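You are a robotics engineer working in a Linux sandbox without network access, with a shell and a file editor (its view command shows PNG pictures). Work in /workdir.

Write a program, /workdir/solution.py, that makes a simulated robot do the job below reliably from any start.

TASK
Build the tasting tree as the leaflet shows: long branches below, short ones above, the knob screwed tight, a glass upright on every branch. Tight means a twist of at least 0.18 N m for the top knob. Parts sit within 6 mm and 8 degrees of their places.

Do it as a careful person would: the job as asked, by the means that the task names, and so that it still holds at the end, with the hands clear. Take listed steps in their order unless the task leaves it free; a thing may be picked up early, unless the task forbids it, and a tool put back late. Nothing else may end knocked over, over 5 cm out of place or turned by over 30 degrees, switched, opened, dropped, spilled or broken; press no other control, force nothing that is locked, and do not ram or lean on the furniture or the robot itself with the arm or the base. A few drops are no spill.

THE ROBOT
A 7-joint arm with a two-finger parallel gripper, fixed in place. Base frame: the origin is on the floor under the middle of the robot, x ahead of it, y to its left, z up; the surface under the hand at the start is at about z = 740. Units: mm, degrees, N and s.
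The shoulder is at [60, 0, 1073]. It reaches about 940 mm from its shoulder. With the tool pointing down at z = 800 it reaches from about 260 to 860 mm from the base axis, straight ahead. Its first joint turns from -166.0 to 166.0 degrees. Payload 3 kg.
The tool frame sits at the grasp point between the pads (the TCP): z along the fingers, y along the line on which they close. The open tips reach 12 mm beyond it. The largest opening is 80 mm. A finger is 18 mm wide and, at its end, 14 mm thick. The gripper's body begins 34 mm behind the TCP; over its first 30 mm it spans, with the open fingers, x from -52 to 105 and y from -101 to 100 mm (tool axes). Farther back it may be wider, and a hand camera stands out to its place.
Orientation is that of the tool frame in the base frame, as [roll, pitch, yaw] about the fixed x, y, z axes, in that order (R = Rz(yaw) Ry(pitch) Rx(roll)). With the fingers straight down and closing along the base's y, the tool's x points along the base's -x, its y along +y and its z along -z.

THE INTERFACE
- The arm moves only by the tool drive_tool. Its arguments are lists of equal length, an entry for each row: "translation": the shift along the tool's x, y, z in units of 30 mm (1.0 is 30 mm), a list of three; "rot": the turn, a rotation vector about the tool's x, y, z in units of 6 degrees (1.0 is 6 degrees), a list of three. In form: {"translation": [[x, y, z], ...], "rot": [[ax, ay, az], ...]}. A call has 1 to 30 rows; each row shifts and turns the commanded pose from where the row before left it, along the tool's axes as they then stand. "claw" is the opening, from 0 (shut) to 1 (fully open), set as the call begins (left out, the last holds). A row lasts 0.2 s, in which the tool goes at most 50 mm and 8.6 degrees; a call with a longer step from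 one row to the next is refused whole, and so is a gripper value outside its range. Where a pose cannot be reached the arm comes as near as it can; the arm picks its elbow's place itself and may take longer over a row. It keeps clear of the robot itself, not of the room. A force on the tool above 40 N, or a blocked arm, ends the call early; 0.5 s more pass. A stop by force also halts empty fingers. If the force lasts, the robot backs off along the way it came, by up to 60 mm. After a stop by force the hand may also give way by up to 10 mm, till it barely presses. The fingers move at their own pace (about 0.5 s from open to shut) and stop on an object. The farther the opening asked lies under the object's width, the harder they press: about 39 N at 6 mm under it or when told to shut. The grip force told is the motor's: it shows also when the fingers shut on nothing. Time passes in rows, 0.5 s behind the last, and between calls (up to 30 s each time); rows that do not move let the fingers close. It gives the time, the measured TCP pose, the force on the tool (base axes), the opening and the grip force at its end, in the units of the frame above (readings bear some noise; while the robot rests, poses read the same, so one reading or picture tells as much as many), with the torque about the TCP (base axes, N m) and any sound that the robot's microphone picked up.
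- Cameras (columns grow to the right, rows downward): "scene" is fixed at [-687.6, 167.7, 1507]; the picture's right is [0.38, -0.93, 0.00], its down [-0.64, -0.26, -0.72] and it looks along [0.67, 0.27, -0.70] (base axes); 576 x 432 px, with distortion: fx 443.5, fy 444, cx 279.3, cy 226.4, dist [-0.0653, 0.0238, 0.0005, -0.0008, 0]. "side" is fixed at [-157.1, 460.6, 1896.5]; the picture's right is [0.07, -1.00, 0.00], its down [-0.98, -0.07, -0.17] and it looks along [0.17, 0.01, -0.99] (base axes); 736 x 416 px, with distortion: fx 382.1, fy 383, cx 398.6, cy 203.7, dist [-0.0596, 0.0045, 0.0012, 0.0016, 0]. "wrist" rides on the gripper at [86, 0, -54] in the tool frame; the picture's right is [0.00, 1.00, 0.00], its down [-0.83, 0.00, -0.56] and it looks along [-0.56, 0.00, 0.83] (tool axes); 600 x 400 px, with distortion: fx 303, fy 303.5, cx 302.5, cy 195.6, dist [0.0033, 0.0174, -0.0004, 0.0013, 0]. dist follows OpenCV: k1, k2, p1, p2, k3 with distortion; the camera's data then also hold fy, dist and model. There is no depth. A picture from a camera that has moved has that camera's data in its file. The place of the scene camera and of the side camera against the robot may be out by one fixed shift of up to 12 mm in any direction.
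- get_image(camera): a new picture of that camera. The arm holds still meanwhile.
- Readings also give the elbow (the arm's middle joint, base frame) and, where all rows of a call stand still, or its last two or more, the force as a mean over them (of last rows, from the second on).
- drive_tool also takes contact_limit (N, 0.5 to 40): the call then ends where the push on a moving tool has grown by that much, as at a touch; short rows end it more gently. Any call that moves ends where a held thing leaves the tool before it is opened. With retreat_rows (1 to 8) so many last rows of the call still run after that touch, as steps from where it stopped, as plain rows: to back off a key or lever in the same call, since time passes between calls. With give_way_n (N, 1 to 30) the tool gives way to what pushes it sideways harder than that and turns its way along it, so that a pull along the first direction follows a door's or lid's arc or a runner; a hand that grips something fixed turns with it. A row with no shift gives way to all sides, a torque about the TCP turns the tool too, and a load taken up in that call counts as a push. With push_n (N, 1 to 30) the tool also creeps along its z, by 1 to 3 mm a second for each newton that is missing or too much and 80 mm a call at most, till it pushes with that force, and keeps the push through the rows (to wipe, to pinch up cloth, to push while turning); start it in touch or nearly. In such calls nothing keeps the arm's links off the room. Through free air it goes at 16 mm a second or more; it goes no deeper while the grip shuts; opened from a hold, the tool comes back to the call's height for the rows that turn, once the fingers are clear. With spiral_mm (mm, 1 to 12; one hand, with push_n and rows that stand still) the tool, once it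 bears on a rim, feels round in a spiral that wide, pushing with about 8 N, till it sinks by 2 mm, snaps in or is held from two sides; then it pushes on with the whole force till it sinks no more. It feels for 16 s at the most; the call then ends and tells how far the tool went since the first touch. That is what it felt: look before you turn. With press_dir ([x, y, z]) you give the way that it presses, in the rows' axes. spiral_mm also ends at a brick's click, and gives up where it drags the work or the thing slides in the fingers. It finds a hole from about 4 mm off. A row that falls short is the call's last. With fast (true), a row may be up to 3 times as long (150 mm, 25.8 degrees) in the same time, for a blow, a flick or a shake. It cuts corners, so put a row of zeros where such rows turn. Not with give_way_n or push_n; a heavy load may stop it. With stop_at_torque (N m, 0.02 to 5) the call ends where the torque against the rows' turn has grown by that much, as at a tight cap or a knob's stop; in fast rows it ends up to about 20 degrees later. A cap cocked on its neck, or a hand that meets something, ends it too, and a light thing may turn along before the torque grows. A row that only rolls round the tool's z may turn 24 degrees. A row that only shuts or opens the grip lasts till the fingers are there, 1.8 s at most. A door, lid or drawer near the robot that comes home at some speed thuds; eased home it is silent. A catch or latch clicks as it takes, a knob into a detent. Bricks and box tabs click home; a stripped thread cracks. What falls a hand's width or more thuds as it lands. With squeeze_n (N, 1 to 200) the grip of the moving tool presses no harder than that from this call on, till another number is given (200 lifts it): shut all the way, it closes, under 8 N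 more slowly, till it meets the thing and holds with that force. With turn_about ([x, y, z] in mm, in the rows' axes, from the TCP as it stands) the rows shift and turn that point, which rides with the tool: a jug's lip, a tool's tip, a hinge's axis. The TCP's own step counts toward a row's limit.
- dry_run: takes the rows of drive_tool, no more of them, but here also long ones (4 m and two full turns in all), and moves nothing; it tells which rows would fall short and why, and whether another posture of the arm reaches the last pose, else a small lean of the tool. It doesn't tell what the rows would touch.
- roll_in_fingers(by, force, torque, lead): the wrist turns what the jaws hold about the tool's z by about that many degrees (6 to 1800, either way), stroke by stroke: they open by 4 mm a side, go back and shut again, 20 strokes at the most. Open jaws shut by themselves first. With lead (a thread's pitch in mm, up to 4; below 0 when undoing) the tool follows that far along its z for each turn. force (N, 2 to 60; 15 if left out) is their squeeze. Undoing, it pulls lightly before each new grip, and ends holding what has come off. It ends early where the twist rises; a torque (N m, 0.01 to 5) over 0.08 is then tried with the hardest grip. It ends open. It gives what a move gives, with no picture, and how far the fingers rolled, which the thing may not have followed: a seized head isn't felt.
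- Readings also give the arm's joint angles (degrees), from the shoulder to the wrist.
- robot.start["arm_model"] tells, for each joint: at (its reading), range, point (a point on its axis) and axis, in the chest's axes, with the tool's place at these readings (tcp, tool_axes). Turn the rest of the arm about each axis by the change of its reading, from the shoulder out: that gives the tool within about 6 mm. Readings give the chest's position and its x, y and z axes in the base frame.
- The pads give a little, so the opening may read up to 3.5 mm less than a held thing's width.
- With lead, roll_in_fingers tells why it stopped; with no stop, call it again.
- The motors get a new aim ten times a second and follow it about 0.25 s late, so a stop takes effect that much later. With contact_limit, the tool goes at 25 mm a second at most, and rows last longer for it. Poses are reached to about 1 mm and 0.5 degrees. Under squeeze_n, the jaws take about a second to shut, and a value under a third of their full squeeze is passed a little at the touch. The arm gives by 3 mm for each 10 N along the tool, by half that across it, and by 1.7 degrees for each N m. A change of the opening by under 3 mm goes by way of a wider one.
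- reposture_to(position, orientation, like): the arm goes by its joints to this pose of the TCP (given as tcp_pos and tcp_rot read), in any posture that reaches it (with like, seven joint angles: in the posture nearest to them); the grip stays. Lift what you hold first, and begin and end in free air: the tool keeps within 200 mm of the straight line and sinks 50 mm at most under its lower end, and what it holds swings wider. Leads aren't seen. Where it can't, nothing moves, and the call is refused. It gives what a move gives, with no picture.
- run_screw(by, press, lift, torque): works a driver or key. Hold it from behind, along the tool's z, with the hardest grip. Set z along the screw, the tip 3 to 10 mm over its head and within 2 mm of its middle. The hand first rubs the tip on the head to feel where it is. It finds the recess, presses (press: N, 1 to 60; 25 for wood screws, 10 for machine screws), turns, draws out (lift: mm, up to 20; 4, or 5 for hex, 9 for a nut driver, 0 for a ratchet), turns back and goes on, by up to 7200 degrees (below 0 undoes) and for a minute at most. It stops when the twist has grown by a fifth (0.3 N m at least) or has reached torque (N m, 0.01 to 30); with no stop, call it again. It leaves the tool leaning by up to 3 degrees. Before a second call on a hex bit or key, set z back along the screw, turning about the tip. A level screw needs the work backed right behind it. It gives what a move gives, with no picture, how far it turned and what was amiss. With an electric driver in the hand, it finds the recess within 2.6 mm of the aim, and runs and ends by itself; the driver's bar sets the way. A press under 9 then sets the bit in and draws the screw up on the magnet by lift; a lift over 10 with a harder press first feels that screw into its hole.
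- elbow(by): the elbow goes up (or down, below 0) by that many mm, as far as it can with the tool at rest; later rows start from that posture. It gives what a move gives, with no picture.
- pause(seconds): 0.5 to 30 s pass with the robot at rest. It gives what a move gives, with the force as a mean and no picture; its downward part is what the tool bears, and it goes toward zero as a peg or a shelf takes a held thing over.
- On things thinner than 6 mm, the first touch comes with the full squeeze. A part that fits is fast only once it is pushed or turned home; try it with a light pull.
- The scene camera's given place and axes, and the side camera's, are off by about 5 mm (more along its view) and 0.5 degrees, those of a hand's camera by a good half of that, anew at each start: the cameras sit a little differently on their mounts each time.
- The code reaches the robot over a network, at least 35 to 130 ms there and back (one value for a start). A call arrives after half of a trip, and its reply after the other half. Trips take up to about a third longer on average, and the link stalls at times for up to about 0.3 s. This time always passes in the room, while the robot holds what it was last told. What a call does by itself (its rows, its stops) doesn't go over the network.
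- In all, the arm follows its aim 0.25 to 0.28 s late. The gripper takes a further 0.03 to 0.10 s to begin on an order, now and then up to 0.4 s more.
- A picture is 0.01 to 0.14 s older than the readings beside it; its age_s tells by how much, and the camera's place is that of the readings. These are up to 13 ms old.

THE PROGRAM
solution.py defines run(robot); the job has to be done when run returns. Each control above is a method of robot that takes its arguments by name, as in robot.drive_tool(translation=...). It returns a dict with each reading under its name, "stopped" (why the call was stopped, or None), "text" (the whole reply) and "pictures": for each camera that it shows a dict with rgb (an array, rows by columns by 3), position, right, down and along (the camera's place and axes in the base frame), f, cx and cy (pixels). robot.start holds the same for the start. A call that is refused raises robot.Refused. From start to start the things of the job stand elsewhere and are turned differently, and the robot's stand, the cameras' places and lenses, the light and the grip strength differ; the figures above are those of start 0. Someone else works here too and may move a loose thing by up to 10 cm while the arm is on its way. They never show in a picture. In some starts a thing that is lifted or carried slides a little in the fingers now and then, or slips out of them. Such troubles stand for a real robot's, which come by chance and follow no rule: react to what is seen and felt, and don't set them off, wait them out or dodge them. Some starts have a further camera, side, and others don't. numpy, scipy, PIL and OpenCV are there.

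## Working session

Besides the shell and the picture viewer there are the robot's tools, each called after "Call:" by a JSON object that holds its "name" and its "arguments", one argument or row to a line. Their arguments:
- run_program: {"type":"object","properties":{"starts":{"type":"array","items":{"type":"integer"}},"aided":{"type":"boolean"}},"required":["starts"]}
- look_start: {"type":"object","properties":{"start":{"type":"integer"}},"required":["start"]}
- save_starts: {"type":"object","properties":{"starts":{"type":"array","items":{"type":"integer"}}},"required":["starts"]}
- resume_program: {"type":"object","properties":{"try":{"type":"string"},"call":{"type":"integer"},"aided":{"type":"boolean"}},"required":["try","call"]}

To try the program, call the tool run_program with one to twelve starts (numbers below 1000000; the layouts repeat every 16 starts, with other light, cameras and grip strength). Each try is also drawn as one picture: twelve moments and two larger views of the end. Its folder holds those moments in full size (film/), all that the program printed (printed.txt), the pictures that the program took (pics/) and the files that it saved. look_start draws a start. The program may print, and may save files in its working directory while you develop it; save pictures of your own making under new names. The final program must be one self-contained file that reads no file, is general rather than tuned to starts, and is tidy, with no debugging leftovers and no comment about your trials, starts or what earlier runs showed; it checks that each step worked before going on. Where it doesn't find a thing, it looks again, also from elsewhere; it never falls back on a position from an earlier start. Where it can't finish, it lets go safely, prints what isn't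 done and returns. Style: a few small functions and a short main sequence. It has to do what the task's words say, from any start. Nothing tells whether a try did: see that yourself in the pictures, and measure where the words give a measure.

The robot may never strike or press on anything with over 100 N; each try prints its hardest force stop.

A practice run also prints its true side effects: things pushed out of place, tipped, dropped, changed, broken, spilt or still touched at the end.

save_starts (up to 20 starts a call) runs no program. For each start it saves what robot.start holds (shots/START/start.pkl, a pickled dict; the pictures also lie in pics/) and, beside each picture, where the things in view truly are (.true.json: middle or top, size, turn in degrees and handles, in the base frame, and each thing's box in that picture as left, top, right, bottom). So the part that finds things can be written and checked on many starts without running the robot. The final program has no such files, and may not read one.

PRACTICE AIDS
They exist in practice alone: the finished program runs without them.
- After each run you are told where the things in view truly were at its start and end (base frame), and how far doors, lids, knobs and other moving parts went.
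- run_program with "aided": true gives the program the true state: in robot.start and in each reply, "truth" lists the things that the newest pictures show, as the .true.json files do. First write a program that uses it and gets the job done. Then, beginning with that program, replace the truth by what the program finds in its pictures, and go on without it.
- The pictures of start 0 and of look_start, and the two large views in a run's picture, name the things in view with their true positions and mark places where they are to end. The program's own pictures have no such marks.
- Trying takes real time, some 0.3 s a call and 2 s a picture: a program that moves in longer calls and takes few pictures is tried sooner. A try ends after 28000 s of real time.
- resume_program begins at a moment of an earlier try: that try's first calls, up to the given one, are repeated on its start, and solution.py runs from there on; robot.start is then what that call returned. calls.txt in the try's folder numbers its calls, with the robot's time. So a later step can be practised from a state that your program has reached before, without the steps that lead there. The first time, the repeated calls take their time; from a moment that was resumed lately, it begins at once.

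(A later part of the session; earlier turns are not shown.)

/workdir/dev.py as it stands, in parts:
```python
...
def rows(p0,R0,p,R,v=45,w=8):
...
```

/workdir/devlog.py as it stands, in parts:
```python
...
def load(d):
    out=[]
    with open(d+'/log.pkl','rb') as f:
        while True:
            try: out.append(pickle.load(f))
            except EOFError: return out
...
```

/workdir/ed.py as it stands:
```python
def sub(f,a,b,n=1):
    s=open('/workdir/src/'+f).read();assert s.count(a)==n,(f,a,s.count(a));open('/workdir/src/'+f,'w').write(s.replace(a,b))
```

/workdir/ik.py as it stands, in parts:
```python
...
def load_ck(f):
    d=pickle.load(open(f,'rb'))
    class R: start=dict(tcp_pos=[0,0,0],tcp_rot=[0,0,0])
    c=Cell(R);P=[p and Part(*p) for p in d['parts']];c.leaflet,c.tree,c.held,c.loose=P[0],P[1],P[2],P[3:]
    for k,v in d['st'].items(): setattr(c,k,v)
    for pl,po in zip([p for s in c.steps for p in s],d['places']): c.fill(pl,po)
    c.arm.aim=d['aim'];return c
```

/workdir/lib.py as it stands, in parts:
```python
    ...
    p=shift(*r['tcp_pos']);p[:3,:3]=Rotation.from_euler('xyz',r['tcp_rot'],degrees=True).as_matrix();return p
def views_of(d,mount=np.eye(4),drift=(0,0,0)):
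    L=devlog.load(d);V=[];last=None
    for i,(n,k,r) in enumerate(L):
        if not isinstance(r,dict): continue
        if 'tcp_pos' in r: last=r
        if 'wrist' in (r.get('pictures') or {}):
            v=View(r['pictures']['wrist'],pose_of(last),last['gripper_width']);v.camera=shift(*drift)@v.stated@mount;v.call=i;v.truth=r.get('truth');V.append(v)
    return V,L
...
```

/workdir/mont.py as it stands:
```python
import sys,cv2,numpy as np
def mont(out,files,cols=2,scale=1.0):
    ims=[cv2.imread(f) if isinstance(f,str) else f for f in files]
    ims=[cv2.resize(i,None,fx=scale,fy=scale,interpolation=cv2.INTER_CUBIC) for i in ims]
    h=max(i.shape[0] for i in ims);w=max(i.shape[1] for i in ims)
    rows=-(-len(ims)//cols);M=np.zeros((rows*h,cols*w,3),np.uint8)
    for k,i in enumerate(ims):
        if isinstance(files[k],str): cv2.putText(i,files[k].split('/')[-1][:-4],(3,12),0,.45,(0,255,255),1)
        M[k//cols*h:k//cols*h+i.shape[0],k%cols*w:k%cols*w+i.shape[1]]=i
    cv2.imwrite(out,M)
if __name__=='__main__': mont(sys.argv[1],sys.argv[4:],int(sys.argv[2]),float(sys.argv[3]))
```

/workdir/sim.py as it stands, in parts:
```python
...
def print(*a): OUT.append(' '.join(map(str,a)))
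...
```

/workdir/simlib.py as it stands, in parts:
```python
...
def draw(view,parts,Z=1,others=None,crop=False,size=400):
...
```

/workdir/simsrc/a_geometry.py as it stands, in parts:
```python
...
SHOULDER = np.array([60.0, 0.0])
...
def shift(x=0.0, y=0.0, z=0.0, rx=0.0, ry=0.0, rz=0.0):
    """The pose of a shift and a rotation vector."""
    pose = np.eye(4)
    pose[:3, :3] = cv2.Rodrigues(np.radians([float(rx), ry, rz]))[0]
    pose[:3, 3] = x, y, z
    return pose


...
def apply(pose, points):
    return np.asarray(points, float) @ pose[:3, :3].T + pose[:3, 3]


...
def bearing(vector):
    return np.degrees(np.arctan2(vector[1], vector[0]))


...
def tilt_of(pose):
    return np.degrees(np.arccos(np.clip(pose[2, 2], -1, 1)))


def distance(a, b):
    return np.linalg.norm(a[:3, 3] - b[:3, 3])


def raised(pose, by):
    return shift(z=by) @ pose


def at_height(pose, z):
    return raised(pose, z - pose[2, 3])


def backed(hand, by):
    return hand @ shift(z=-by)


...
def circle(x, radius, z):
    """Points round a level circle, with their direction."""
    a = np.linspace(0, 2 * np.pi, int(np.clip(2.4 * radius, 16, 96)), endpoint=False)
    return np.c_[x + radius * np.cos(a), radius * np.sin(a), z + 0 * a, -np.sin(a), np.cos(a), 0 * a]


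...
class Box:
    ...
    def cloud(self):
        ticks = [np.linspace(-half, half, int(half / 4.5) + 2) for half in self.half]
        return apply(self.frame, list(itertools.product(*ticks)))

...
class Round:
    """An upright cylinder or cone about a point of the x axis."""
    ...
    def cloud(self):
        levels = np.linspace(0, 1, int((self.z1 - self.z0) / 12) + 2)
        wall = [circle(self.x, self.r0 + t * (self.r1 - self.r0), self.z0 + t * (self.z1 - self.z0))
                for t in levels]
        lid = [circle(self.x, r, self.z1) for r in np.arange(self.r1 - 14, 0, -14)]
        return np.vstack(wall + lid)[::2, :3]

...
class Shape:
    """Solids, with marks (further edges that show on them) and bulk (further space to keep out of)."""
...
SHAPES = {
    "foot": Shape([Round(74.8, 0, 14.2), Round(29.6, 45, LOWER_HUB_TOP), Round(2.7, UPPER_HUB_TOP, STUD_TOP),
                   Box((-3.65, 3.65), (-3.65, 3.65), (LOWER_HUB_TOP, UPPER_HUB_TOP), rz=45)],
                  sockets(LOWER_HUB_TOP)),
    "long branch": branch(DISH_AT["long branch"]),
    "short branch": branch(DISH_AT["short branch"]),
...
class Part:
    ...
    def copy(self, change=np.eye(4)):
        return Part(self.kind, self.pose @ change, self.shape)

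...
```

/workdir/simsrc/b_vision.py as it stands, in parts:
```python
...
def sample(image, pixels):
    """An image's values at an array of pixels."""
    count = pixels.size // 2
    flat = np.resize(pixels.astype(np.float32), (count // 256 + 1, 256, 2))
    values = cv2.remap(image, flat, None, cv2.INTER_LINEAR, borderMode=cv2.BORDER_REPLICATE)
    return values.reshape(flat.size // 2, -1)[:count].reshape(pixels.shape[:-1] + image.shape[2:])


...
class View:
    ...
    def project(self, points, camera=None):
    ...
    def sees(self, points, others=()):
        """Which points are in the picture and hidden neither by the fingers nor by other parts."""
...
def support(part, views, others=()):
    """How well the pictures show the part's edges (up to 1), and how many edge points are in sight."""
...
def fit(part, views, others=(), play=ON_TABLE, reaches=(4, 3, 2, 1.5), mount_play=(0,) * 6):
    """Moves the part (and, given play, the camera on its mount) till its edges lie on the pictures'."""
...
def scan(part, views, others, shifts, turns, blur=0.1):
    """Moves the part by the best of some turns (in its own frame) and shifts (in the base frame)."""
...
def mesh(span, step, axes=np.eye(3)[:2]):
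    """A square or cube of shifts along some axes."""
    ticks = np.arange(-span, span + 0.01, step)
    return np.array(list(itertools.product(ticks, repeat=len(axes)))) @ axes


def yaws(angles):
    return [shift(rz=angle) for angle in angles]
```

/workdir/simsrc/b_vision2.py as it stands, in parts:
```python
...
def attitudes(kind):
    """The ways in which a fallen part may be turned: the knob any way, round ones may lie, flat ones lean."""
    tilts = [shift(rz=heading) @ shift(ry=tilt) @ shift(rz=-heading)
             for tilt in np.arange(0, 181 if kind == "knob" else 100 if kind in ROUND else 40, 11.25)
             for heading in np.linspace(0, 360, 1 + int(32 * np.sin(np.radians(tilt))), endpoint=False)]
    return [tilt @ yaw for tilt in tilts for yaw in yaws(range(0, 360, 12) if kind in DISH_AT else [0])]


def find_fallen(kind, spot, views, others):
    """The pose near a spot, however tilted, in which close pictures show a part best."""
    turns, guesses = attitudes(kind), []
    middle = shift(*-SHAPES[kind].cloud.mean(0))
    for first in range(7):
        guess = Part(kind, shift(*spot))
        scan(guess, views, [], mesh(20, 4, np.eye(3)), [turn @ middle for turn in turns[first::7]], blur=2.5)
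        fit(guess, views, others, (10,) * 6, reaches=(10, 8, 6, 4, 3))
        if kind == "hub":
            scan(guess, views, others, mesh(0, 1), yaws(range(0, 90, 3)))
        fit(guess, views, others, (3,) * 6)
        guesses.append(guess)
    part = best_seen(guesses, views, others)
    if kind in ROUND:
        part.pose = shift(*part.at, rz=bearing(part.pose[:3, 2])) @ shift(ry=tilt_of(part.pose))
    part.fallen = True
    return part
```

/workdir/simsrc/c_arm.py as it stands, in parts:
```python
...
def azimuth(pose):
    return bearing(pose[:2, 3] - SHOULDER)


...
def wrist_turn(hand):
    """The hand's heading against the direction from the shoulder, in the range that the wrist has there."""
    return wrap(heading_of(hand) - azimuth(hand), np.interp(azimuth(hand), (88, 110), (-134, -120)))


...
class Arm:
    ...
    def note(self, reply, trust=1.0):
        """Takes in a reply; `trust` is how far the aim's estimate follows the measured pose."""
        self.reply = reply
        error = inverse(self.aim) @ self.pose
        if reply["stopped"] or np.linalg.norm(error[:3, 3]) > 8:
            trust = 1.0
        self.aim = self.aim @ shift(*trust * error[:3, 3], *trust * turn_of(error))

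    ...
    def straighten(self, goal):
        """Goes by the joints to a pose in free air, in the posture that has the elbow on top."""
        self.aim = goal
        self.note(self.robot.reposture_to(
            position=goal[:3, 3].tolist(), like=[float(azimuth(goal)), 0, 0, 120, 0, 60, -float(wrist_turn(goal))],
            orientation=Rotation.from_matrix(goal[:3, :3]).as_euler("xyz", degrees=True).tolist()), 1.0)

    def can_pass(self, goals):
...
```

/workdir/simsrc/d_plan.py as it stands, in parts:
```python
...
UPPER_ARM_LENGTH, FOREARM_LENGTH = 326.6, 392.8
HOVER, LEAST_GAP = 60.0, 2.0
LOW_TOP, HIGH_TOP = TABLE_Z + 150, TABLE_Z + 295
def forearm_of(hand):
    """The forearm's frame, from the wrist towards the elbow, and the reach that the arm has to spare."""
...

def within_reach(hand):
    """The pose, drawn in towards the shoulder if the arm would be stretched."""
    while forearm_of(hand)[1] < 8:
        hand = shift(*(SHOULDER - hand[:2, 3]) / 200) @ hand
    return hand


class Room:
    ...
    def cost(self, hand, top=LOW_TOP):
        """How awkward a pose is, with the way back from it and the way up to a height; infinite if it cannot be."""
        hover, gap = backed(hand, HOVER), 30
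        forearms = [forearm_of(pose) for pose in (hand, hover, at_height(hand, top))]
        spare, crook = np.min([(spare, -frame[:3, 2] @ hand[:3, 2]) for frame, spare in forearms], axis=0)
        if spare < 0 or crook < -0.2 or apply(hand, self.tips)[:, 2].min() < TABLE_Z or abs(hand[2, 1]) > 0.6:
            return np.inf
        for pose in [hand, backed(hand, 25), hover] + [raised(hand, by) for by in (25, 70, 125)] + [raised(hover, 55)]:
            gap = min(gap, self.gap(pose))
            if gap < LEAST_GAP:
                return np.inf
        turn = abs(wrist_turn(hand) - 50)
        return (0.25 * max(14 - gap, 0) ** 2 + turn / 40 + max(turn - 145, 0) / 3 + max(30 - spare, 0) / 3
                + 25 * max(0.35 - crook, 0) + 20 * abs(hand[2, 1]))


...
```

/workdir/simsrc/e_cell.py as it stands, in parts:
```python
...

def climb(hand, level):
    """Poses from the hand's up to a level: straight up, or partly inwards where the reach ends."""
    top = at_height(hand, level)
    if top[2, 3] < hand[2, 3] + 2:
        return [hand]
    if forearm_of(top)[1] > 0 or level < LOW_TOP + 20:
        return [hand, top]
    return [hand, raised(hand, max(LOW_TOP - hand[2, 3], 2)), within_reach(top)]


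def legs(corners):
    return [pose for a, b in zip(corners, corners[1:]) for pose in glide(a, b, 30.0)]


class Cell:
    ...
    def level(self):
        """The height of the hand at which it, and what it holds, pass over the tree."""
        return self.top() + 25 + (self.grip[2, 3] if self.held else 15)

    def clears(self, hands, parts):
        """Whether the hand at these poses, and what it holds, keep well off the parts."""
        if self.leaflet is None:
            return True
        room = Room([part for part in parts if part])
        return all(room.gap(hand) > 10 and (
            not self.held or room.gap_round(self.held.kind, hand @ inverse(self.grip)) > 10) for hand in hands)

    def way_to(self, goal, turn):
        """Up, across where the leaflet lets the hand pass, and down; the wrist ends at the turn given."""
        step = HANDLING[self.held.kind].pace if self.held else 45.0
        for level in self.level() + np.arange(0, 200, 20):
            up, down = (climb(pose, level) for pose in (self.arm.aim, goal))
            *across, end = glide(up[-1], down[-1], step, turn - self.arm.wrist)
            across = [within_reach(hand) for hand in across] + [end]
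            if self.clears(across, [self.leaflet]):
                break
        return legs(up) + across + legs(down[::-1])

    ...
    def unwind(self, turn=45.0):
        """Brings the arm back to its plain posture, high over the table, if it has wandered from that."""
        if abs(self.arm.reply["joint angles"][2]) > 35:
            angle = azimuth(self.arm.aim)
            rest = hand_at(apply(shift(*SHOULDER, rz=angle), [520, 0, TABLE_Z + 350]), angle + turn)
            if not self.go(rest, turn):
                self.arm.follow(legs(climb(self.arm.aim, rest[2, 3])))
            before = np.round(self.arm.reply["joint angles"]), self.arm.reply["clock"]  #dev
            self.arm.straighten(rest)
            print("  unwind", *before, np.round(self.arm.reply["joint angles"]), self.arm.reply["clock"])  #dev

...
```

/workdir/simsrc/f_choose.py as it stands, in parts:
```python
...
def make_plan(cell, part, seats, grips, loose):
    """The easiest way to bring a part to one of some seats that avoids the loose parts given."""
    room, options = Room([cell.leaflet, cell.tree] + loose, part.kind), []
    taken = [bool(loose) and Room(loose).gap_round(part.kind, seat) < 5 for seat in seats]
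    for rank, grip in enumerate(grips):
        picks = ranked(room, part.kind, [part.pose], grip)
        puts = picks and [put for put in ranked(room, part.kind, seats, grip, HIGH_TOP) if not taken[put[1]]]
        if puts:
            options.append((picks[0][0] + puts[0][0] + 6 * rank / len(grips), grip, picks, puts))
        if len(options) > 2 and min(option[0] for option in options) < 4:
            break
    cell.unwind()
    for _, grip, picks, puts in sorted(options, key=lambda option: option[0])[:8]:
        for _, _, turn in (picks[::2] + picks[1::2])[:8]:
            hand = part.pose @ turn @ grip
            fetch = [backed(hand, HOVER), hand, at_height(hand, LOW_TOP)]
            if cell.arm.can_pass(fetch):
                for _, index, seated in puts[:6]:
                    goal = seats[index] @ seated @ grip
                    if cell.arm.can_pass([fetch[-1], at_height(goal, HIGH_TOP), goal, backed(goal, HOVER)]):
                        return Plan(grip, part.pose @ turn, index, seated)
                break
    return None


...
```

```bash
cd /workdir; rm -rf src_old3; cp -r src src_old3; python - <<'E'
from ed import sub
sub('d_plan.py','''def within_reach(hand):
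    """The pose, drawn in towards the shoulder if the arm would be stretched."""
    while forearm_of(hand)[1] < 8:
        hand = shift(*(SHOULDER - hand[:2, 3]) / 200) @ hand
    return hand
''','''def past_mast(forearm):
    """By how much the arm has swung too far for its elbow to keep off the robot's camera mast."""
    elbow = apply(forearm, [FOREARM_LENGTH, 0, 0])
    return max(azimuth(forearm) - np.interp(elbow[2], (1340, 1390), (140, 111)), 0)


def within_reach(hand):
    """The pose, drawn in if the arm would be stretched, and swung back from the mast."""
    while forearm_of(hand)[1] < 8:
        hand = shift(*(SHOULDER - hand[:2, 3]) / 200) @ hand
    return shift(*SHOULDER, rz=-past_mast(forearm_of(hand)[0])) @ shift(*-SHOULDER) @ hand
''')
sub('d_plan.py','''                + 25 * max(0.35 - crook, 0) + 20 * abs(hand[2, 1]))''','''                + 25 * max(0.35 - crook, 0) + 20 * abs(hand[2, 1]) + past_mast(forearms[-1][0]) / 4)''')
sub('e_cell.py','''def climb(hand, level):
    """Poses from the hand's up to a level: straight up, or partly inwards where the reach ends."""
    top = at_height(hand, level)
    if top[2, 3] < hand[2, 3] + 2:
        return [hand]
    if forearm_of(top)[1] > 0 or level < LOW_TOP + 20:
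        return [hand, top]
    return [hand, raised(hand, max(LOW_TOP - hand[2, 3], 2)), within_reach(top)]


''','')
sub('e_cell.py','''    def way_to(self, goal, turn):''','''    def climb(self, hand, level):
        """Poses from the hand's up to a level: straight up, or partly aside where the reach ends."""
        if level < hand[2, 3] + 2:
            return [hand]
        top = at_height(hand, level)
        aside = [raised(hand, max(LOW_TOP - hand[2, 3], 2)), within_reach(top)]
        if distance(aside[1], top) > 10 and level > LOW_TOP + 20 and self.clears(legs(aside), [self.tree]):
            return [hand] + aside
        return [hand, top]

    def way_to(self, goal, turn):''')
sub('e_cell.py','(climb(pose, level)','(self.climb(pose, level)')
sub('e_cell.py','legs(climb(','legs(self.climb(')
sub('h_main.py','legs(climb(','legs(cell.climb(')
sub('e_cell.py','angle = azimuth(self.arm.aim)\n','angle = min(azimuth(self.arm.aim), 100)\n')
sub('c_arm.py','''        self.aim = goal
        self.note(self.robot.reposture_to(
            position=goal[:3, 3].tolist(), like=[float(azimuth(goal)), 0, 0, 120, 0, 60, -float(wrist_turn(goal))],
            orientation=Rotation.from_matrix(goal[:3, :3]).as_euler("xyz", degrees=True).tolist()), 1.0)
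''','''        angles = Rotation.from_matrix(goal[:3, :3]).as_euler("xyz", degrees=True).tolist()
        joints = [float(azimuth(goal)), 0, 0, 120, 0, 60, -float(wrist_turn(goal))]
        try:
            self.note(self.robot.reposture_to(position=goal[:3, 3].tolist(), orientation=angles, like=joints))
        except self.robot.Refused as reason:
            print("The arm keeps its posture: %s." % reason)
''')
sub('f_choose.py','fetch = [backed(hand, HOVER), hand, at_height(hand, LOW_TOP)]','fetch = cell.climb(backed(hand, HOVER), cell.level())[::-1] + [hand, at_height(hand, LOW_TOP)]')
E
grep -n "climb" src/*.py sim.py t?.py | cut -c1-140
python - <<'E'
exec(open('/workdir/lib.py').read())
V,L=views_of('runs/029_start101')
print([(i,v.call) for i,v in enumerate(V)][15:30])
E
grep -n -E "knob" runs/029_start101/printed.txt | head -20;  grep -n -E "knob|fallen" runs/028_start26/printed.txt | head -20
```

```text
src/e_cell.py:57:    def climb(self, hand, level):
src/e_cell.py:71:            up, down = (self.climb(pose, level) for pose in (self.arm.aim, goal))
src/e_cell.py:90:                self.arm.follow(legs(self.climb(self.arm.aim, rest[2, 3])))
src/f_choose.py:47:            fetch = cell.climb(backed(hand, HOVER), cell.level())[::-1] + [hand, at_height(hand, LOW_TOP)]
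src/h_main.py:42:    arm.follow(legs(cell.climb(arm.aim, cell.level())))
[(15, 48), (16, 50), (17, 52), (18, 54), (19, 56), (20, 58), (21, 60), (22, 62), (23, 66), (24, 76), (25, 82), (26, 91), (27, 97), (28, 106), (29, 112)]
7:  refit knob #5 [ 1.38 -0.82  0.    0.    0.    0.  ] 0.67/84
16:  fallen knob #11 [ -5.11   0.03  12.58 115.24 129.    -9.16] 0.47/372
113:Setback: found no knob that can be brought to the tree.
116:  refit knob #60 [-0.29  3.27  0.43 -0.01  0.64  0.  ] 0.05/280
117:  fallen knob #61 [ -5.81   0.04  11.29 110.9  129.87 -11.31] 0.46/393
120:Setback: found no knob that can be brought to the tree.
123:  refit knob #64 [-0.23  3.38  0.67  0.01  0.45 -0.  ] 0.04/282
124:  fallen knob #65 [  -1.65    2.73  -26.43   13.42    8.28 -116.09] 0.49/271
126:Moving a knob to a free spot.
127:  refit knob #66 [ 0.87  0.45  0.2   0.    0.   -0.  ] 0.24/79
128:Setback: the knob is not where it was.
131:  refit knob #69 [ 0.33  3.64  0.66 -0.05  0.21  0.  ] 0.06/283
132:  fallen knob #70 [  -4.96   -5.03    9.43 -105.3   133.26   11.49] 0.44/382
135:Setback: found no knob that can be brought to the tree.
138:  refit knob #73 [0.06 3.18 0.27 0.01 0.22 0.  ] 0.05/282
141:  refit knob #74 [-0.46  3.53  0.    0.    0.   -0.  ] 0.17/75
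142:Setback: the knob is not where it was.
145:  refit knob #77 [-0.14  3.65  0.1  -0.01  0.71  0.  ] 0.06/281
146:  fallen knob #78 [ -5.74  -1.41  11.15 -10.33 174.32   0.49] 0.45/375
149:Setback: found no knob that can be brought to the tree.
7:Moving a knob to a free spot.
8:  refit knob #5 [ 1.02 -1.3   0.    0.    0.    0.  ] 0.66/76
11:  refit knob #6 [-0.41  0.89  0.    0.    0.   -0.  ] 0.69/76
70:  fallen long branch #38 [ 65.82   0.26  37.7  -58.15   0.19 168.17] 0.67/1007
132:  refit knob #67 [-2.61 -6.21  0.    0.    0.   -0.  ] 0.29/76
133:Setback: the knob is not where it was.
136:  refit knob #70 [ 2.63  3.25  0.48 -0.01 -0.62 -0.  ] 0.02/294
139:  refit knob #71 [-6.64 -3.73  0.    0.    0.   -0.  ] 0.38/76
140:Setback: the knob is not where it was.
143:  refit knob #74 [-0.37 -1.66  0.07  0.    0.48 -0.  ] 0.04/291
146:  refit knob #75 [-6.03 -5.09  0.    0.    0.   -0.  ] 0.39/76
147:Setback: the knob is not where it was.
150:  refit knob #78 [-1.09 -3.18 -0.   -0.06  0.34 -0.  ] 0.06/293
153:  refit knob #79 [-4.42 -5.24  0.    0.    0.   -0.  ] 0.37/76
154:Setback: the knob is not where it was.
155:Not done: 1 x knob not in place; 4 x short branch not in place; 8 x glass not in place; the knob is not tight.
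```

```bash
cd /workdir; cat > k1.py <<'E'
exec(open('/workdir/lib.py').read())
def setup(d):
    V,L=views_of(d);ck=sorted(_g.glob(d+'/p*.ck'),key=lambda f:int(f.split('/p')[-1][:-3]))[-1];st=pickle.load(open(ck,'rb'))['st']
    for v in V: v.camera=st['drift']@v.stated@st['mount']
    return V,L,ck
def redspot(v):
    m=v.colours['red'];n,lab,st,c=cv2.connectedComponentsWithStats(m.astype(np.uint8))
    if n<2: return None,0
    i=1+st[1:,4].argmax();return c[i],st[i,4]
def crop(v,c,r=40,Z=4):
    im=(255*(v.lens['rgb'][:,:,::-1]/255.)**.7).astype(np.uint8)
    A=np.array([[Z,0,Z*(r-c[0])],[0,Z,Z*(r-c[1])]],float);a=cv2.warpAffine(im,A,(2*r*Z,2*r*Z),flags=cv2.INTER_CUBIC)
    m=np.dstack([v.colours['grey'],v.colours['brass'],v.colours['red']])*255
    return a,cv2.warpAffine(m.astype(np.uint8),A,(2*r*Z,2*r*Z),flags=cv2.INTER_NEAREST)
if __name__=='__main__':
    V,L,_=setup('runs/029_start101');A=[crop(v,redspot(v)[0]) for v in V[19:23]]
    V,L,_=setup('runs/028_start26');W=[v for v in V[-45:] if redspot(v)[1]>600];print([(v.call,redspot(v)[1]) for v in W]);B=[crop(v,redspot(v)[0]) for v in W[-4:]]
    cv2.imwrite('v/a.png',np.vstack([np.hstack([a[0] for a in A]),np.hstack([a[1] for a in A]),np.hstack([a[0] for a in B]),np.hstack([a[1] for a in B])]))
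E
python k1.py
```

```text
[(214, np.int32(757)), (260, np.int32(642)), (298, np.int32(1019)), (324, np.int32(1066)), (345, np.int32(1076)), (366, np.int32(1049))]
```

View /workdir/v/a.png

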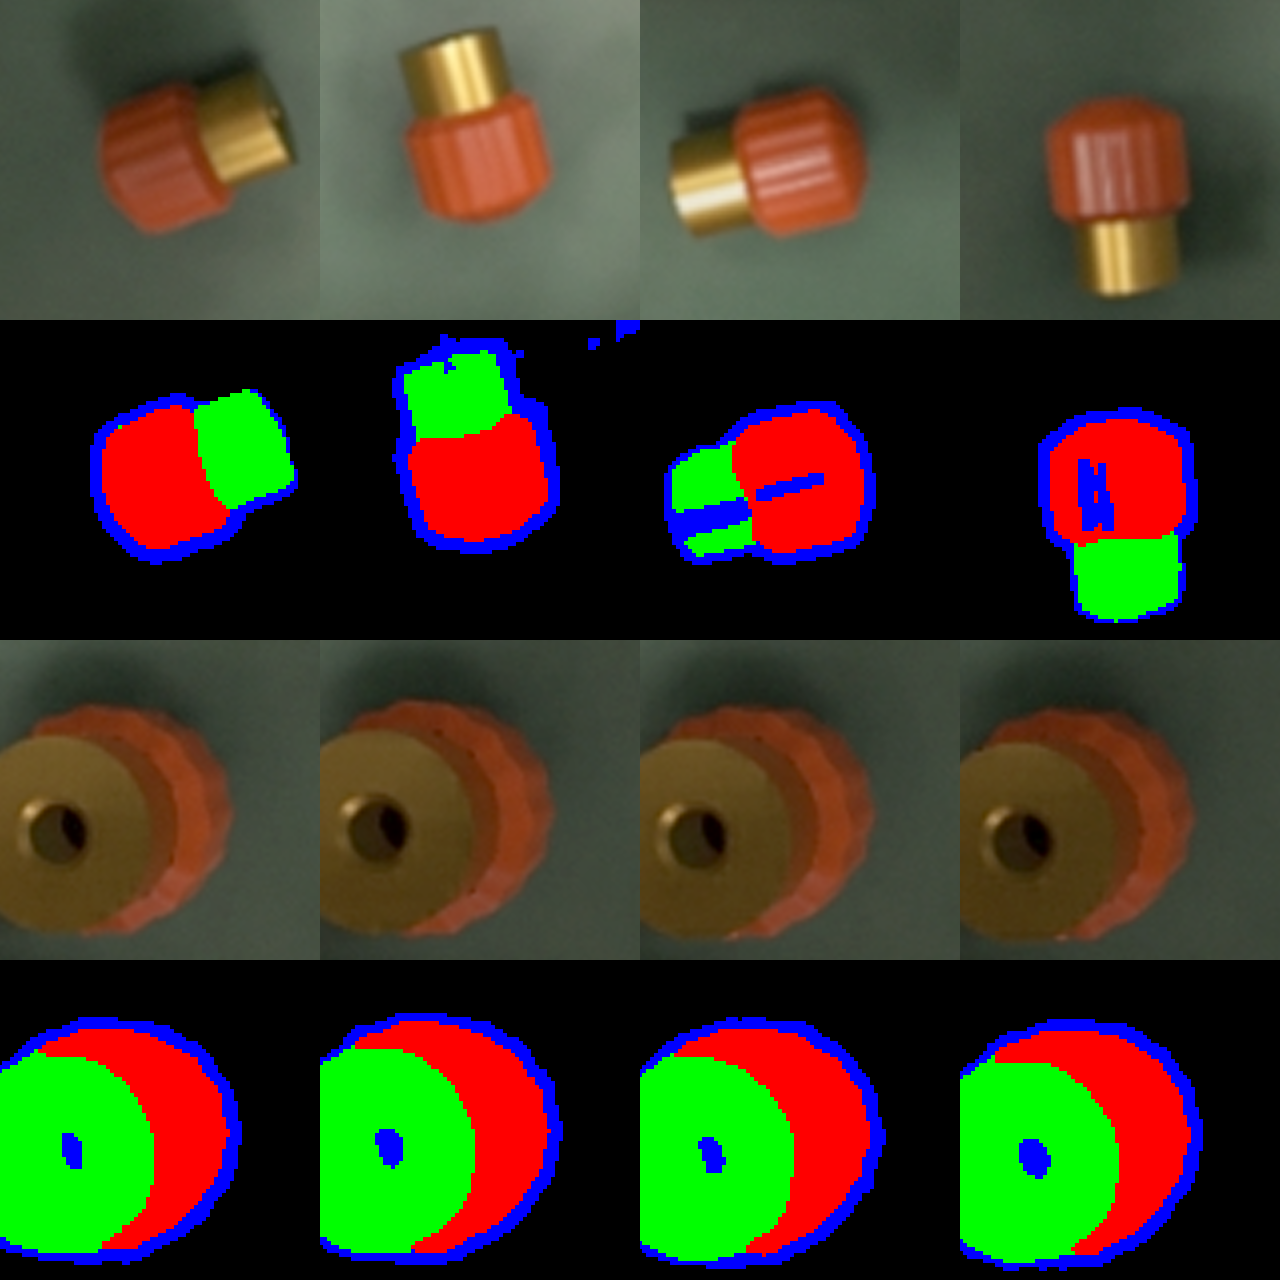

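```bash
cd /workdir; cat > k2.py <<'E'
exec(open('/workdir/k1.py').read().split("if __name__")[0])
V,L,ck=setup('runs/029_start101');W=V[19:23]
def tri(views,col):
    A=np.zeros((3,3));b=np.zeros(3)
    for v in views:
        c,_=redspot(v);m=v.colours[col].copy();Y,X=np.mgrid[:400,:600];m*=np.hypot(X-c[0],Y-c[1])<45
        u=np.array([(X*m).sum(),(Y*m).sum()])/m.sum();d=v.camera[:3,:3]@np.array([(u[0]-v.lens['cx'])/v.lens['f'],(u[1]-v.lens['cy'])/v.lens['fy'],1]);d/=np.linalg.norm(d)
        P=np.eye(3)-np.outer(d,d);A+=P;b+=P@v.camera[:3,3]
    return np.linalg.solve(A,b)
r,b=tri(W,'red'),tri(W,'brass');ax=(r-b)/np.linalg.norm(r-b);print(r,b,ax)
pose=shift(*(r-26*ax),rz=bearing(ax))@shift(ry=np.degrees(np.arccos(ax[2])))
def mk(p): return Shape([Round(p[0],0,p[1]),Round(p[2],p[1],p[3],top=p[4]),Round(p[4],p[3],p[5]),Round(p[4],p[5],p[6],top=p[7])])
p=np.array([10,16,11.5,19,14,33,39,6.])
old=Part('knob',pose.copy());fit(old,W,[],(5,)*6);print('old',support(old,W),tilt_of(old.pose),old.at)
def ev(p):
    k=Part('knob',pose.copy(),mk(p));fit(k,W,[],(5,)*6);return support(k,W)[0],k
best,k=ev(p);print(best)
for st in (1,.5,.5,.25):
    for i in range(len(p)):
        for s in (st,-st):
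            q=p.copy();q[i]+=s;e,kk=ev(q)
            if e>best: best,k,p=e,kk,q
    print(best,p,tilt_of(k.pose),k.at)
cv2.imwrite('v/a.png',np.vstack([np.hstack([draw(v,[x],crop=True,size=330) for v in W]) for x in (old,k)]))
E
python k2.py
```

```text
[-68.58 475.71 755.33] [-51.63 485.09 755.56] [-0.87 -0.48 -0.01]
old (np.float64(0.484790425738247), 343) 89.47636951961753 [-46.43 489.09 755.48]
0.3183686519684815
0.49788837064247277 [10.  15.  11.5 18.  14.  34.  39.   5. ] 87.79236265432799 [-45.63 488.7  755.02]
0.5744924004503733 [10.5 15.5 11.5 17.5 13.5 34.5 39.   5. ] 87.72977043812134 [-45.64 488.83 755.37]
0.6053564764659511 [10.5 15.5 11.5 17.  13.5 35.  39.   5. ] 88.05099910331026 [-45.53 488.77 755.34]
0.6145060159862616 [10.5  15.5  11.5  16.75 13.5  35.25 39.25  5.25] 88.52287087079479 [-45.24 488.75 755.34]
```

View /workdir/v/a.png

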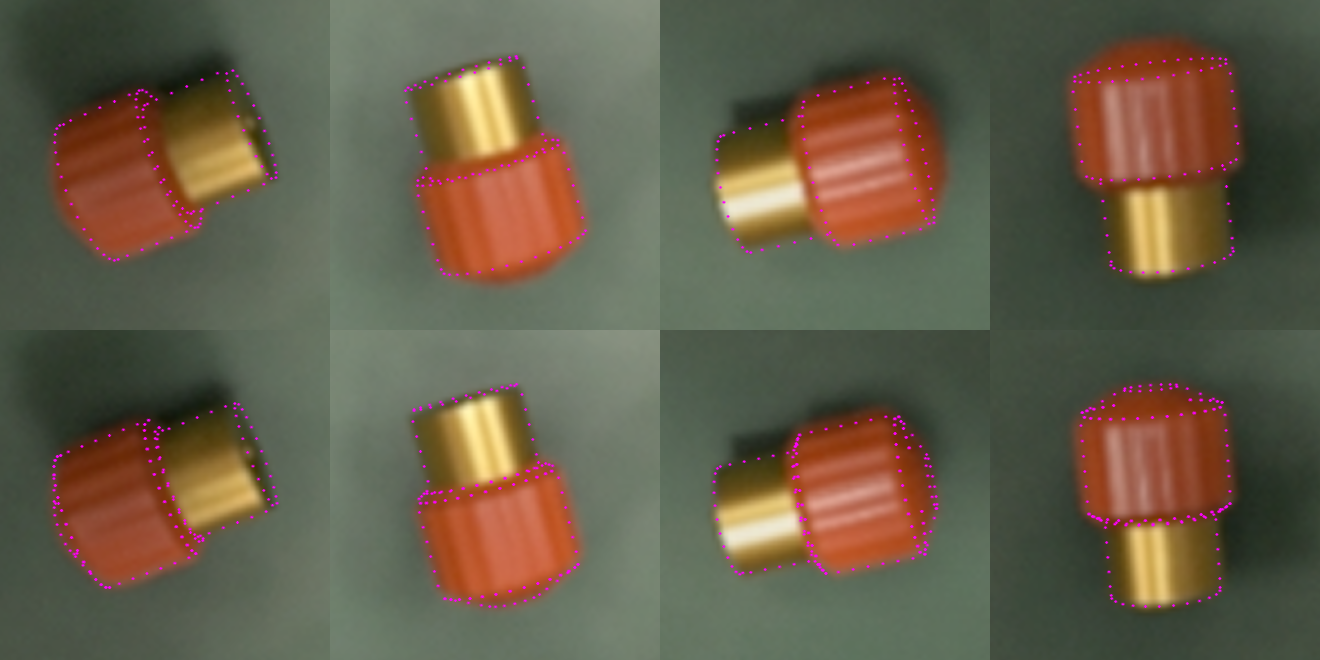

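```bash
cd /workdir; python - <<'E'
from ed import sub
sub('b_vision2.py','''def find_fallen(kind, spot, views, others):
    """The pose near a spot, however tilted, in which close pictures show a part best."""
    turns, guesses = attitudes(kind), []
    middle = shift(*-SHAPES[kind].cloud.mean(0))
    for first in range(7):
        guess = Part(kind, shift(*spot))
        scan(guess, views, [], mesh(20, 4, np.eye(3)), [turn @ middle for turn in turns[first::7]], blur=2.5)
        fit(guess, views, others, (10,) * 6, reaches=(10, 8, 6, 4, 3))
''','''def knob_guess(spot, turns, views, others):
    """The knob near a spot, in the pose in which its head covers most red and its stem most brass."""
    stem, head = SHAPES["knob"].solids[:2]
    shifts, scores = mesh(18, 3, np.eye(3)) + spot, np.zeros((len(turns), 13 ** 3))
    for score, turn in zip(scores, turns):
        for solid, cover, colour in ((stem, head, "brass"), (head, stem, "red")):
            points, shown = apply(shift(*spot) @ turn, solid.cloud()[::3]), []
            for view in views:
                seen = points[view.sees(points, others + [Part("knob", shift(*spot) @ turn, Shape([cover]))])]
                shown.append(sample(view.colours[colour], view.project(seen - spot + shifts[:, None])))
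            score += np.hstack(shown).sum(1) / (np.hstack(shown).shape[1] + 2)
    turn, place = np.unravel_index(scores.argmax(), scores.shape)
    return Part("knob", shift(*shifts[place]) @ turns[turn])


def rough_guesses(kind, spot, views, others):
    turns = [turn @ shift(*-SHAPES[kind].cloud.mean(0)) for turn in attitudes(kind)]
    if kind == "knob":
        return [knob_guess(spot, turns, views, others)]
    guesses = [Part(kind, shift(*spot)) for _ in range(7)]
    for first, guess in enumerate(guesses):
        scan(guess, views, [], mesh(20, 4, np.eye(3)), turns[first::7], blur=2.5)
        fit(guess, views, others, (10,) * 6, reaches=(10, 8, 6, 4, 3))
    return guesses


def find_fallen(kind, spot, views, others):
    """The pose near a spot, however tilted, in which close pictures show a part best."""
    guesses = rough_guesses(kind, spot, views, others)
    for guess in guesses:
''')
sub('b_vision2.py','''        fit(guess, views, others, (3,) * 6)
        guesses.append(guess)
''','''        fit(guess, views, others, (3,) * 6)
''')
E
cat > k3.py <<'E'
exec(open('/workdir/k1.py').read().split("if __name__")[0])
import time
V,L,ck=setup('runs/029_start101');W=V[19:23]
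for spot in ([-60,480,755],[-70,470,750],[-55,490,762]):
    t=time.time();k=find_fallen('knob',np.array(spot,float),W,[]);print(k.score,tilt_of(k.pose),k.at,k.pose[:3,2],time.time()-t)
lying=k
sets={'lying':(W,k.pose)}
U,L,ck=setup('runs/028_start26');H=[v for v in U if v.call in(298,324,345,366)]
c=load_ck(ck) if 0 else None
d=pickle.load(open(ck,'rb'));print([ (p[0],p[1][:3,3]) for p in d['parts'] if p and p[0]=='knob'])
h=H[0].hand@shift(z=60);print(h[:3,3])
k=find_fallen('knob',np.r_[h[:2,3],758],H,[]);print(k.score,tilt_of(k.pose),k.at)
sets['upside']=(H[:1],k.pose)
pickle.dump({n:p for n,(v,p) in sets.items()},open('v/kn.pkl','wb'))
cv2.imwrite('v/a.png',np.vstack([np.hstack([draw(v,[x],crop=True,size=330) for v in w]) for x,w in ((lying,W),(k,H))]))
E
python k3.py
```

```text
0.4529669162491372 85.97993106304182 [-47.05 488.68 754.55] [-0.85 -0.52  0.07] 10.201948404312134
0.3734547837607002 76.90043867701817 [-48.28 487.44 754.44] [-0.89 -0.4   0.23] 9.384989976882935
0.40351178806110416 78.79821390761109 [-48.2 487.8 754.4] [-0.87 -0.45  0.19] 9.971015691757202
[('knob', array([-86.58, 578.74, 739.09]))]
[-87.9 577.8 764.4]
0.5113298904547459 148.00870307707422 [-81.94 588.49 761.15]
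```

View /workdir/v/a.png

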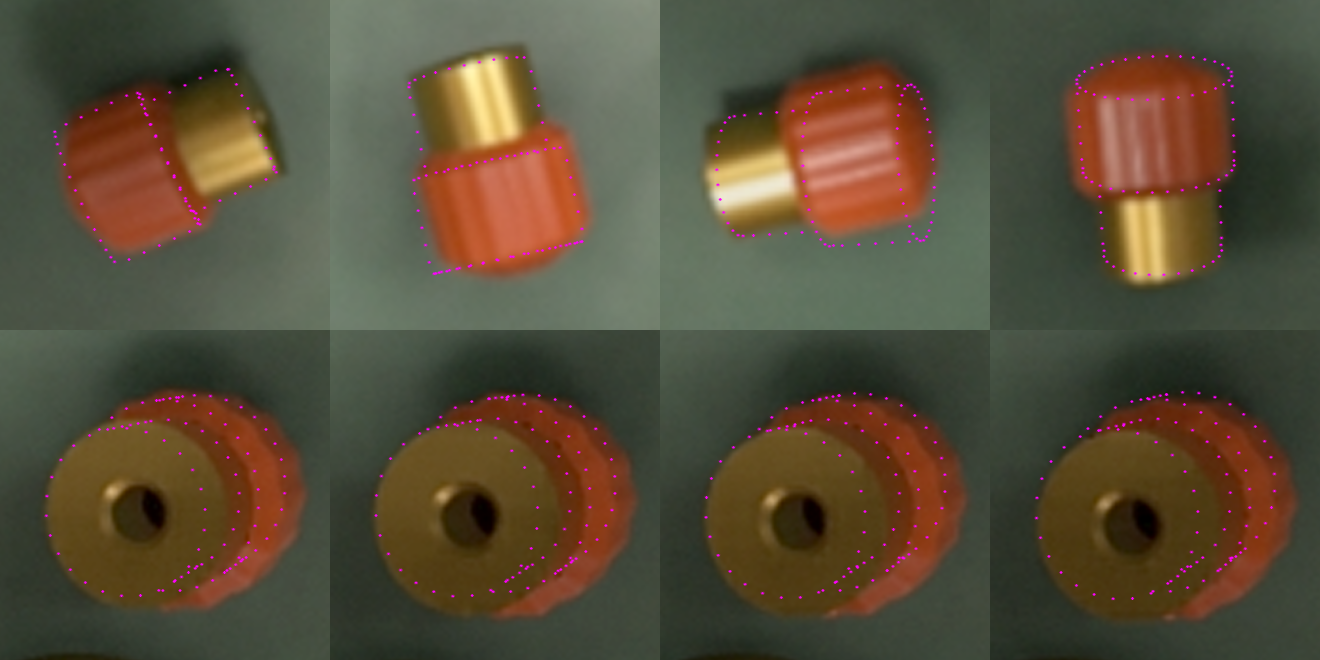

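```bash
cd /workdir; cat > k4.py <<'E'
exec(open('/workdir/k1.py').read().split("if __name__")[0])
V,L,ck=setup('runs/029_start101');W=V[19:23]
ax=np.array([-0.87,-0.485,0.01]);P0=shift(-45.6,488.8,755.3,rz=bearing(ax))@shift(ry=89)
# upright hover views
UP=[]
for d in ('runs/029_start101','runs/029_start35','runs/029_start230','runs/028_start26','runs/028_start36'):
    U,L,ck=setup(d);kn=[p[1] for p in pickle.load(open(d+'/p0.ck','rb'))['parts'] if p and p[0]=='knob']
    for v in U:
        if redspot(v)[1]>2000 and v.hand[2,3]<835 and L[v.call][2].get('gripper_width',50)>40:
            p=(v.hand@shift(z=60))[:3,3]
            if abs(p[2]-764)<4: UP.append((v,shift(p[0],p[1],p[2]-24.3)));break
print(len(UP))
H=[v for v in setup('runs/028_start26')[0] if v.call==298]
variants={'old':SHAPES['knob'],
 'a':Shape([Round(10.4,0,16.5),Round(13.8,16.5,33.5)],[circle(0,5,39.3)]),
 'b':Shape([Round(10.4,0,16.5),Round(13.8,16.5,34.5)],[circle(0,5,39.3)]),
 'c':Shape([Round(10.4,0,17),Round(13.8,17,33.5)]),
 'd':Shape([Round(10.4,0,16),Round(13.7,16,35)]),
 'e':Shape([Round(10.4,0,17.5),Round(13.9,17.5,33.5)],[circle(0,7,38.7)]),}
rng=np.random.default_rng(0);T=[shift(*rng.normal(0,1.5,3),*rng.normal(0,6,3)) for _ in range(8)];rows=[]
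for n,sh in variants.items():
    R=[]
    for t in T:
        k=Part('knob',P0@shift(z=20)@t@shift(z=-20),sh);fit(k,W,[],(10,)*6,reaches=(6,5,4,3));fit(k,W,[],(3,)*6);R.append((support(k,W)[0],np.degrees(np.arccos(k.pose[:3,2]@P0[:3,2])),distance(k.pose,P0)))
    ups=[]
    for v,p in UP:
        u=Part('knob',p.copy(),sh);scan(u,[v],[],mesh(6,1.),yaws([0]));fit(u,[v]);ups.append((support(u,[v])[0],*(u.at-p[:3,3])[:2]))
    d=Part('knob',shift(-87,578,779.5,ry=180),sh);scan(d,H,[],mesh(15,1.),yaws([0]));fit(d,H,play=(10,10,3,0,0,0))
    print(n,np.array(R).T,np.array(ups).T,'down',support(d,H)[0],d.at,sep='\n')
    rows.append(np.hstack([draw(W[2],[k],crop=True,size=220),draw(W[3],[k],crop=True,size=220),draw(UP[0][0],[Part('knob',shift(*UP[0][1][:2,3]+ups[0][1:],UP[0][1][2,3]),sh)],crop=True,size=220),draw(v,[u],crop=True,size=220),draw(H[0],[d],crop=True,size=220)]))
cv2.imwrite('v/a.png',np.vstack(rows))
E
python k4.py
```

```text
bash:  4068 Killed                     python k4.py
```

View /workdir/v/a.png

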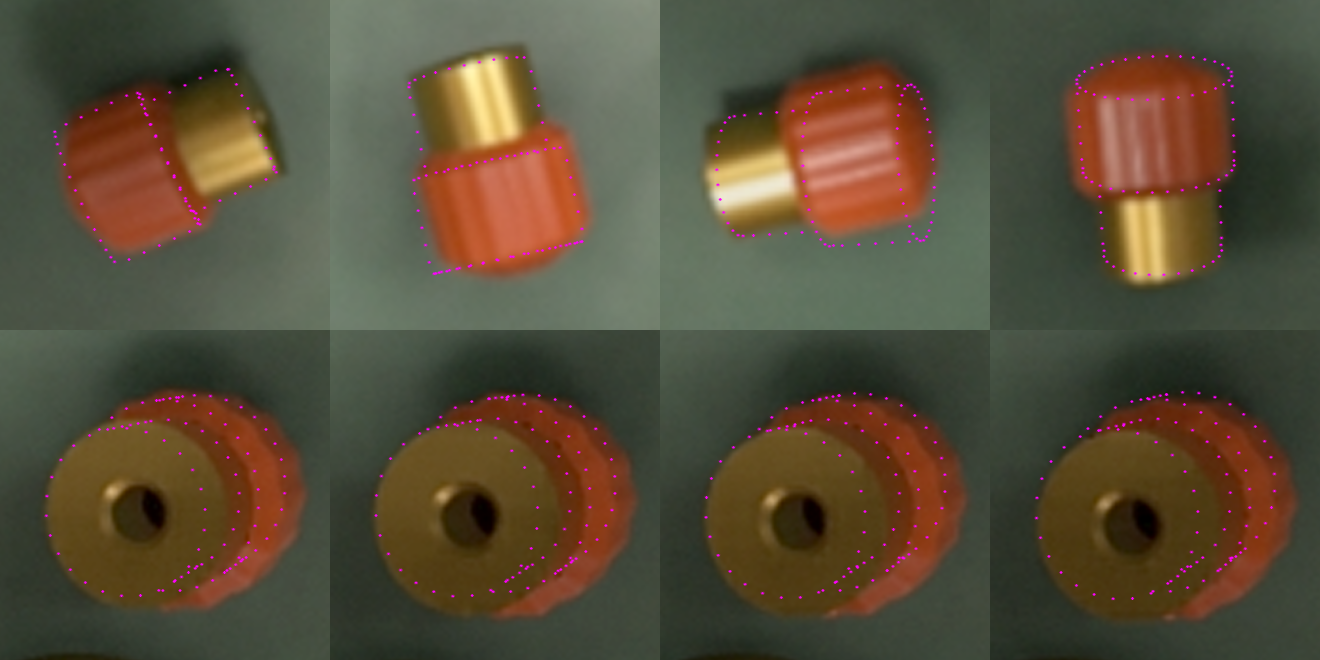

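```bash
cd /workdir; free -g | head -2; nproc; python - <<'E'
s=open('lib.py').read()
s=s.replace("def views_of(d,mount=np.eye(4),drift=(0,0,0)):","def views_of(d,mount=np.eye(4),drift=(0,0,0),keep=lambda i,r:True):").replace("if 'wrist' in (r.get('pictures') or {}):","if 'wrist' in (r.get('pictures') or {}) and keep(i,last):")
open('lib.py','w').write(s)
s=open('k1.py').read().replace("def setup(d):","def setup(d,keep=lambda i,r:True):").replace("views_of(d)","views_of(d,keep=keep)");open('k1.py','w').write(s)
s=open('k4.py').read().replace("setup('runs/029_start101');W=V[19:23]","setup('runs/029_start101',lambda i,r:56<=i<=62);W=V").replace("U,L,ck=setup(d);","U,L,ck=setup(d,lambda i,r:45<r['gripper_width']<53 and r['tcp_pos'][2]<835);").replace("setup('runs/028_start26')[0]","setup('runs/028_start26',lambda i,r:i==298)[0]")
open('k4.py','w').write(s)
E
python k4.py
```

```text
               total        used        free      shared  buff/cache   available
Mem:               3           0           3           0           0           3
2
5
old
[[0.48 0.45 0.45 0.43 0.45 0.48 0.48 0.48]
 [2.15 5.75 6.91 6.55 6.18 2.29 2.   2.05]
 [0.93 3.29 3.28 3.32 3.64 0.98 0.86 0.89]]
[[ 0.68  0.69  0.78  0.68  0.71]
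 [ 0.59 -1.37 -0.38  1.19  0.04]
 [-1.5  -1.62  0.86  0.63  0.2 ]]
down
0.276236106638095
[-81.55 578.01 778.84]
a
[[0.53 0.52 0.52 0.51 0.51 0.53 0.53 0.53]
 [2.32 3.92 4.17 4.01 4.15 2.25 1.96 2.18]
 [0.93 1.15 1.37 1.39 1.39 0.9  0.72 0.81]]
[[ 0.64  0.64  0.65  0.56  0.6 ]
 [-0.   -0.99 -0.4   0.95  0.2 ]
 [-1.69 -2.    0.83  0.77  0.03]]
down
0.26575746494074276
[-80.98 577.7  779.49]
b
[[0.57 0.57 0.57 0.57 0.57 0.57 0.57 0.56]
 [2.16 3.32 3.35 3.57 3.39 2.3  3.25 2.1 ]
 [0.97 1.07 1.2  1.29 1.2  0.97 1.11 0.83]]
[[ 0.61  0.65  0.66  0.58  0.62]
 [-0.06 -0.76 -0.23  0.94  0.5 ]
 [-1.77 -2.    0.87  0.72 -0.04]]
down
0.2606633244701692
[-81.2  577.8  779.16]
c
[[0.49 0.47 0.48 0.49 0.46 0.49 0.48 0.48]
 [1.35 4.24 1.03 1.09 5.76 1.24 1.34 1.18]
 [0.54 0.7  0.57 0.53 2.41 0.56 0.57 0.55]]
[[ 0.69  0.68  0.78  0.66  0.71]
 [-0.05 -0.74 -0.38  0.93  0.29]
 [-1.72 -2.22  0.86  0.6  -0.01]]
down
0.2609972203849203
[-81.14 577.85 779.52]
d
[[0.57 0.57 0.58 0.57 0.57 0.57 0.57 0.59]
 [3.4  3.24 3.03 3.33 3.28 3.39 3.24 2.64]
 [1.15 1.15 1.07 1.21 1.17 1.17 1.19 0.88]]
[[ 0.63  0.67  0.78  0.69  0.71]
 [-0.03 -0.98 -0.14  0.86  0.52]
 [-1.7  -2.07  0.9   0.8  -0.17]]
down
0.3144123106383194
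[-80.36 577.23 777.13]
e
[[0.49 0.49 0.49 0.49 0.49 0.49 0.49 0.49]
 [1.88 1.76 1.49 1.64 1.47 1.83 1.08 1.64]
 [0.31 0.28 0.25 0.26 0.25 0.32 0.22 0.23]]
[[ 0.64  0.62  0.65  0.57  0.6 ]
 [-0.15 -0.85 -0.42  0.87  0.37]
 [-1.74 -2.1   0.85  0.53 -0.1 ]]
down
0.28183109080286983
[-83.8  586.1  777.72]
```

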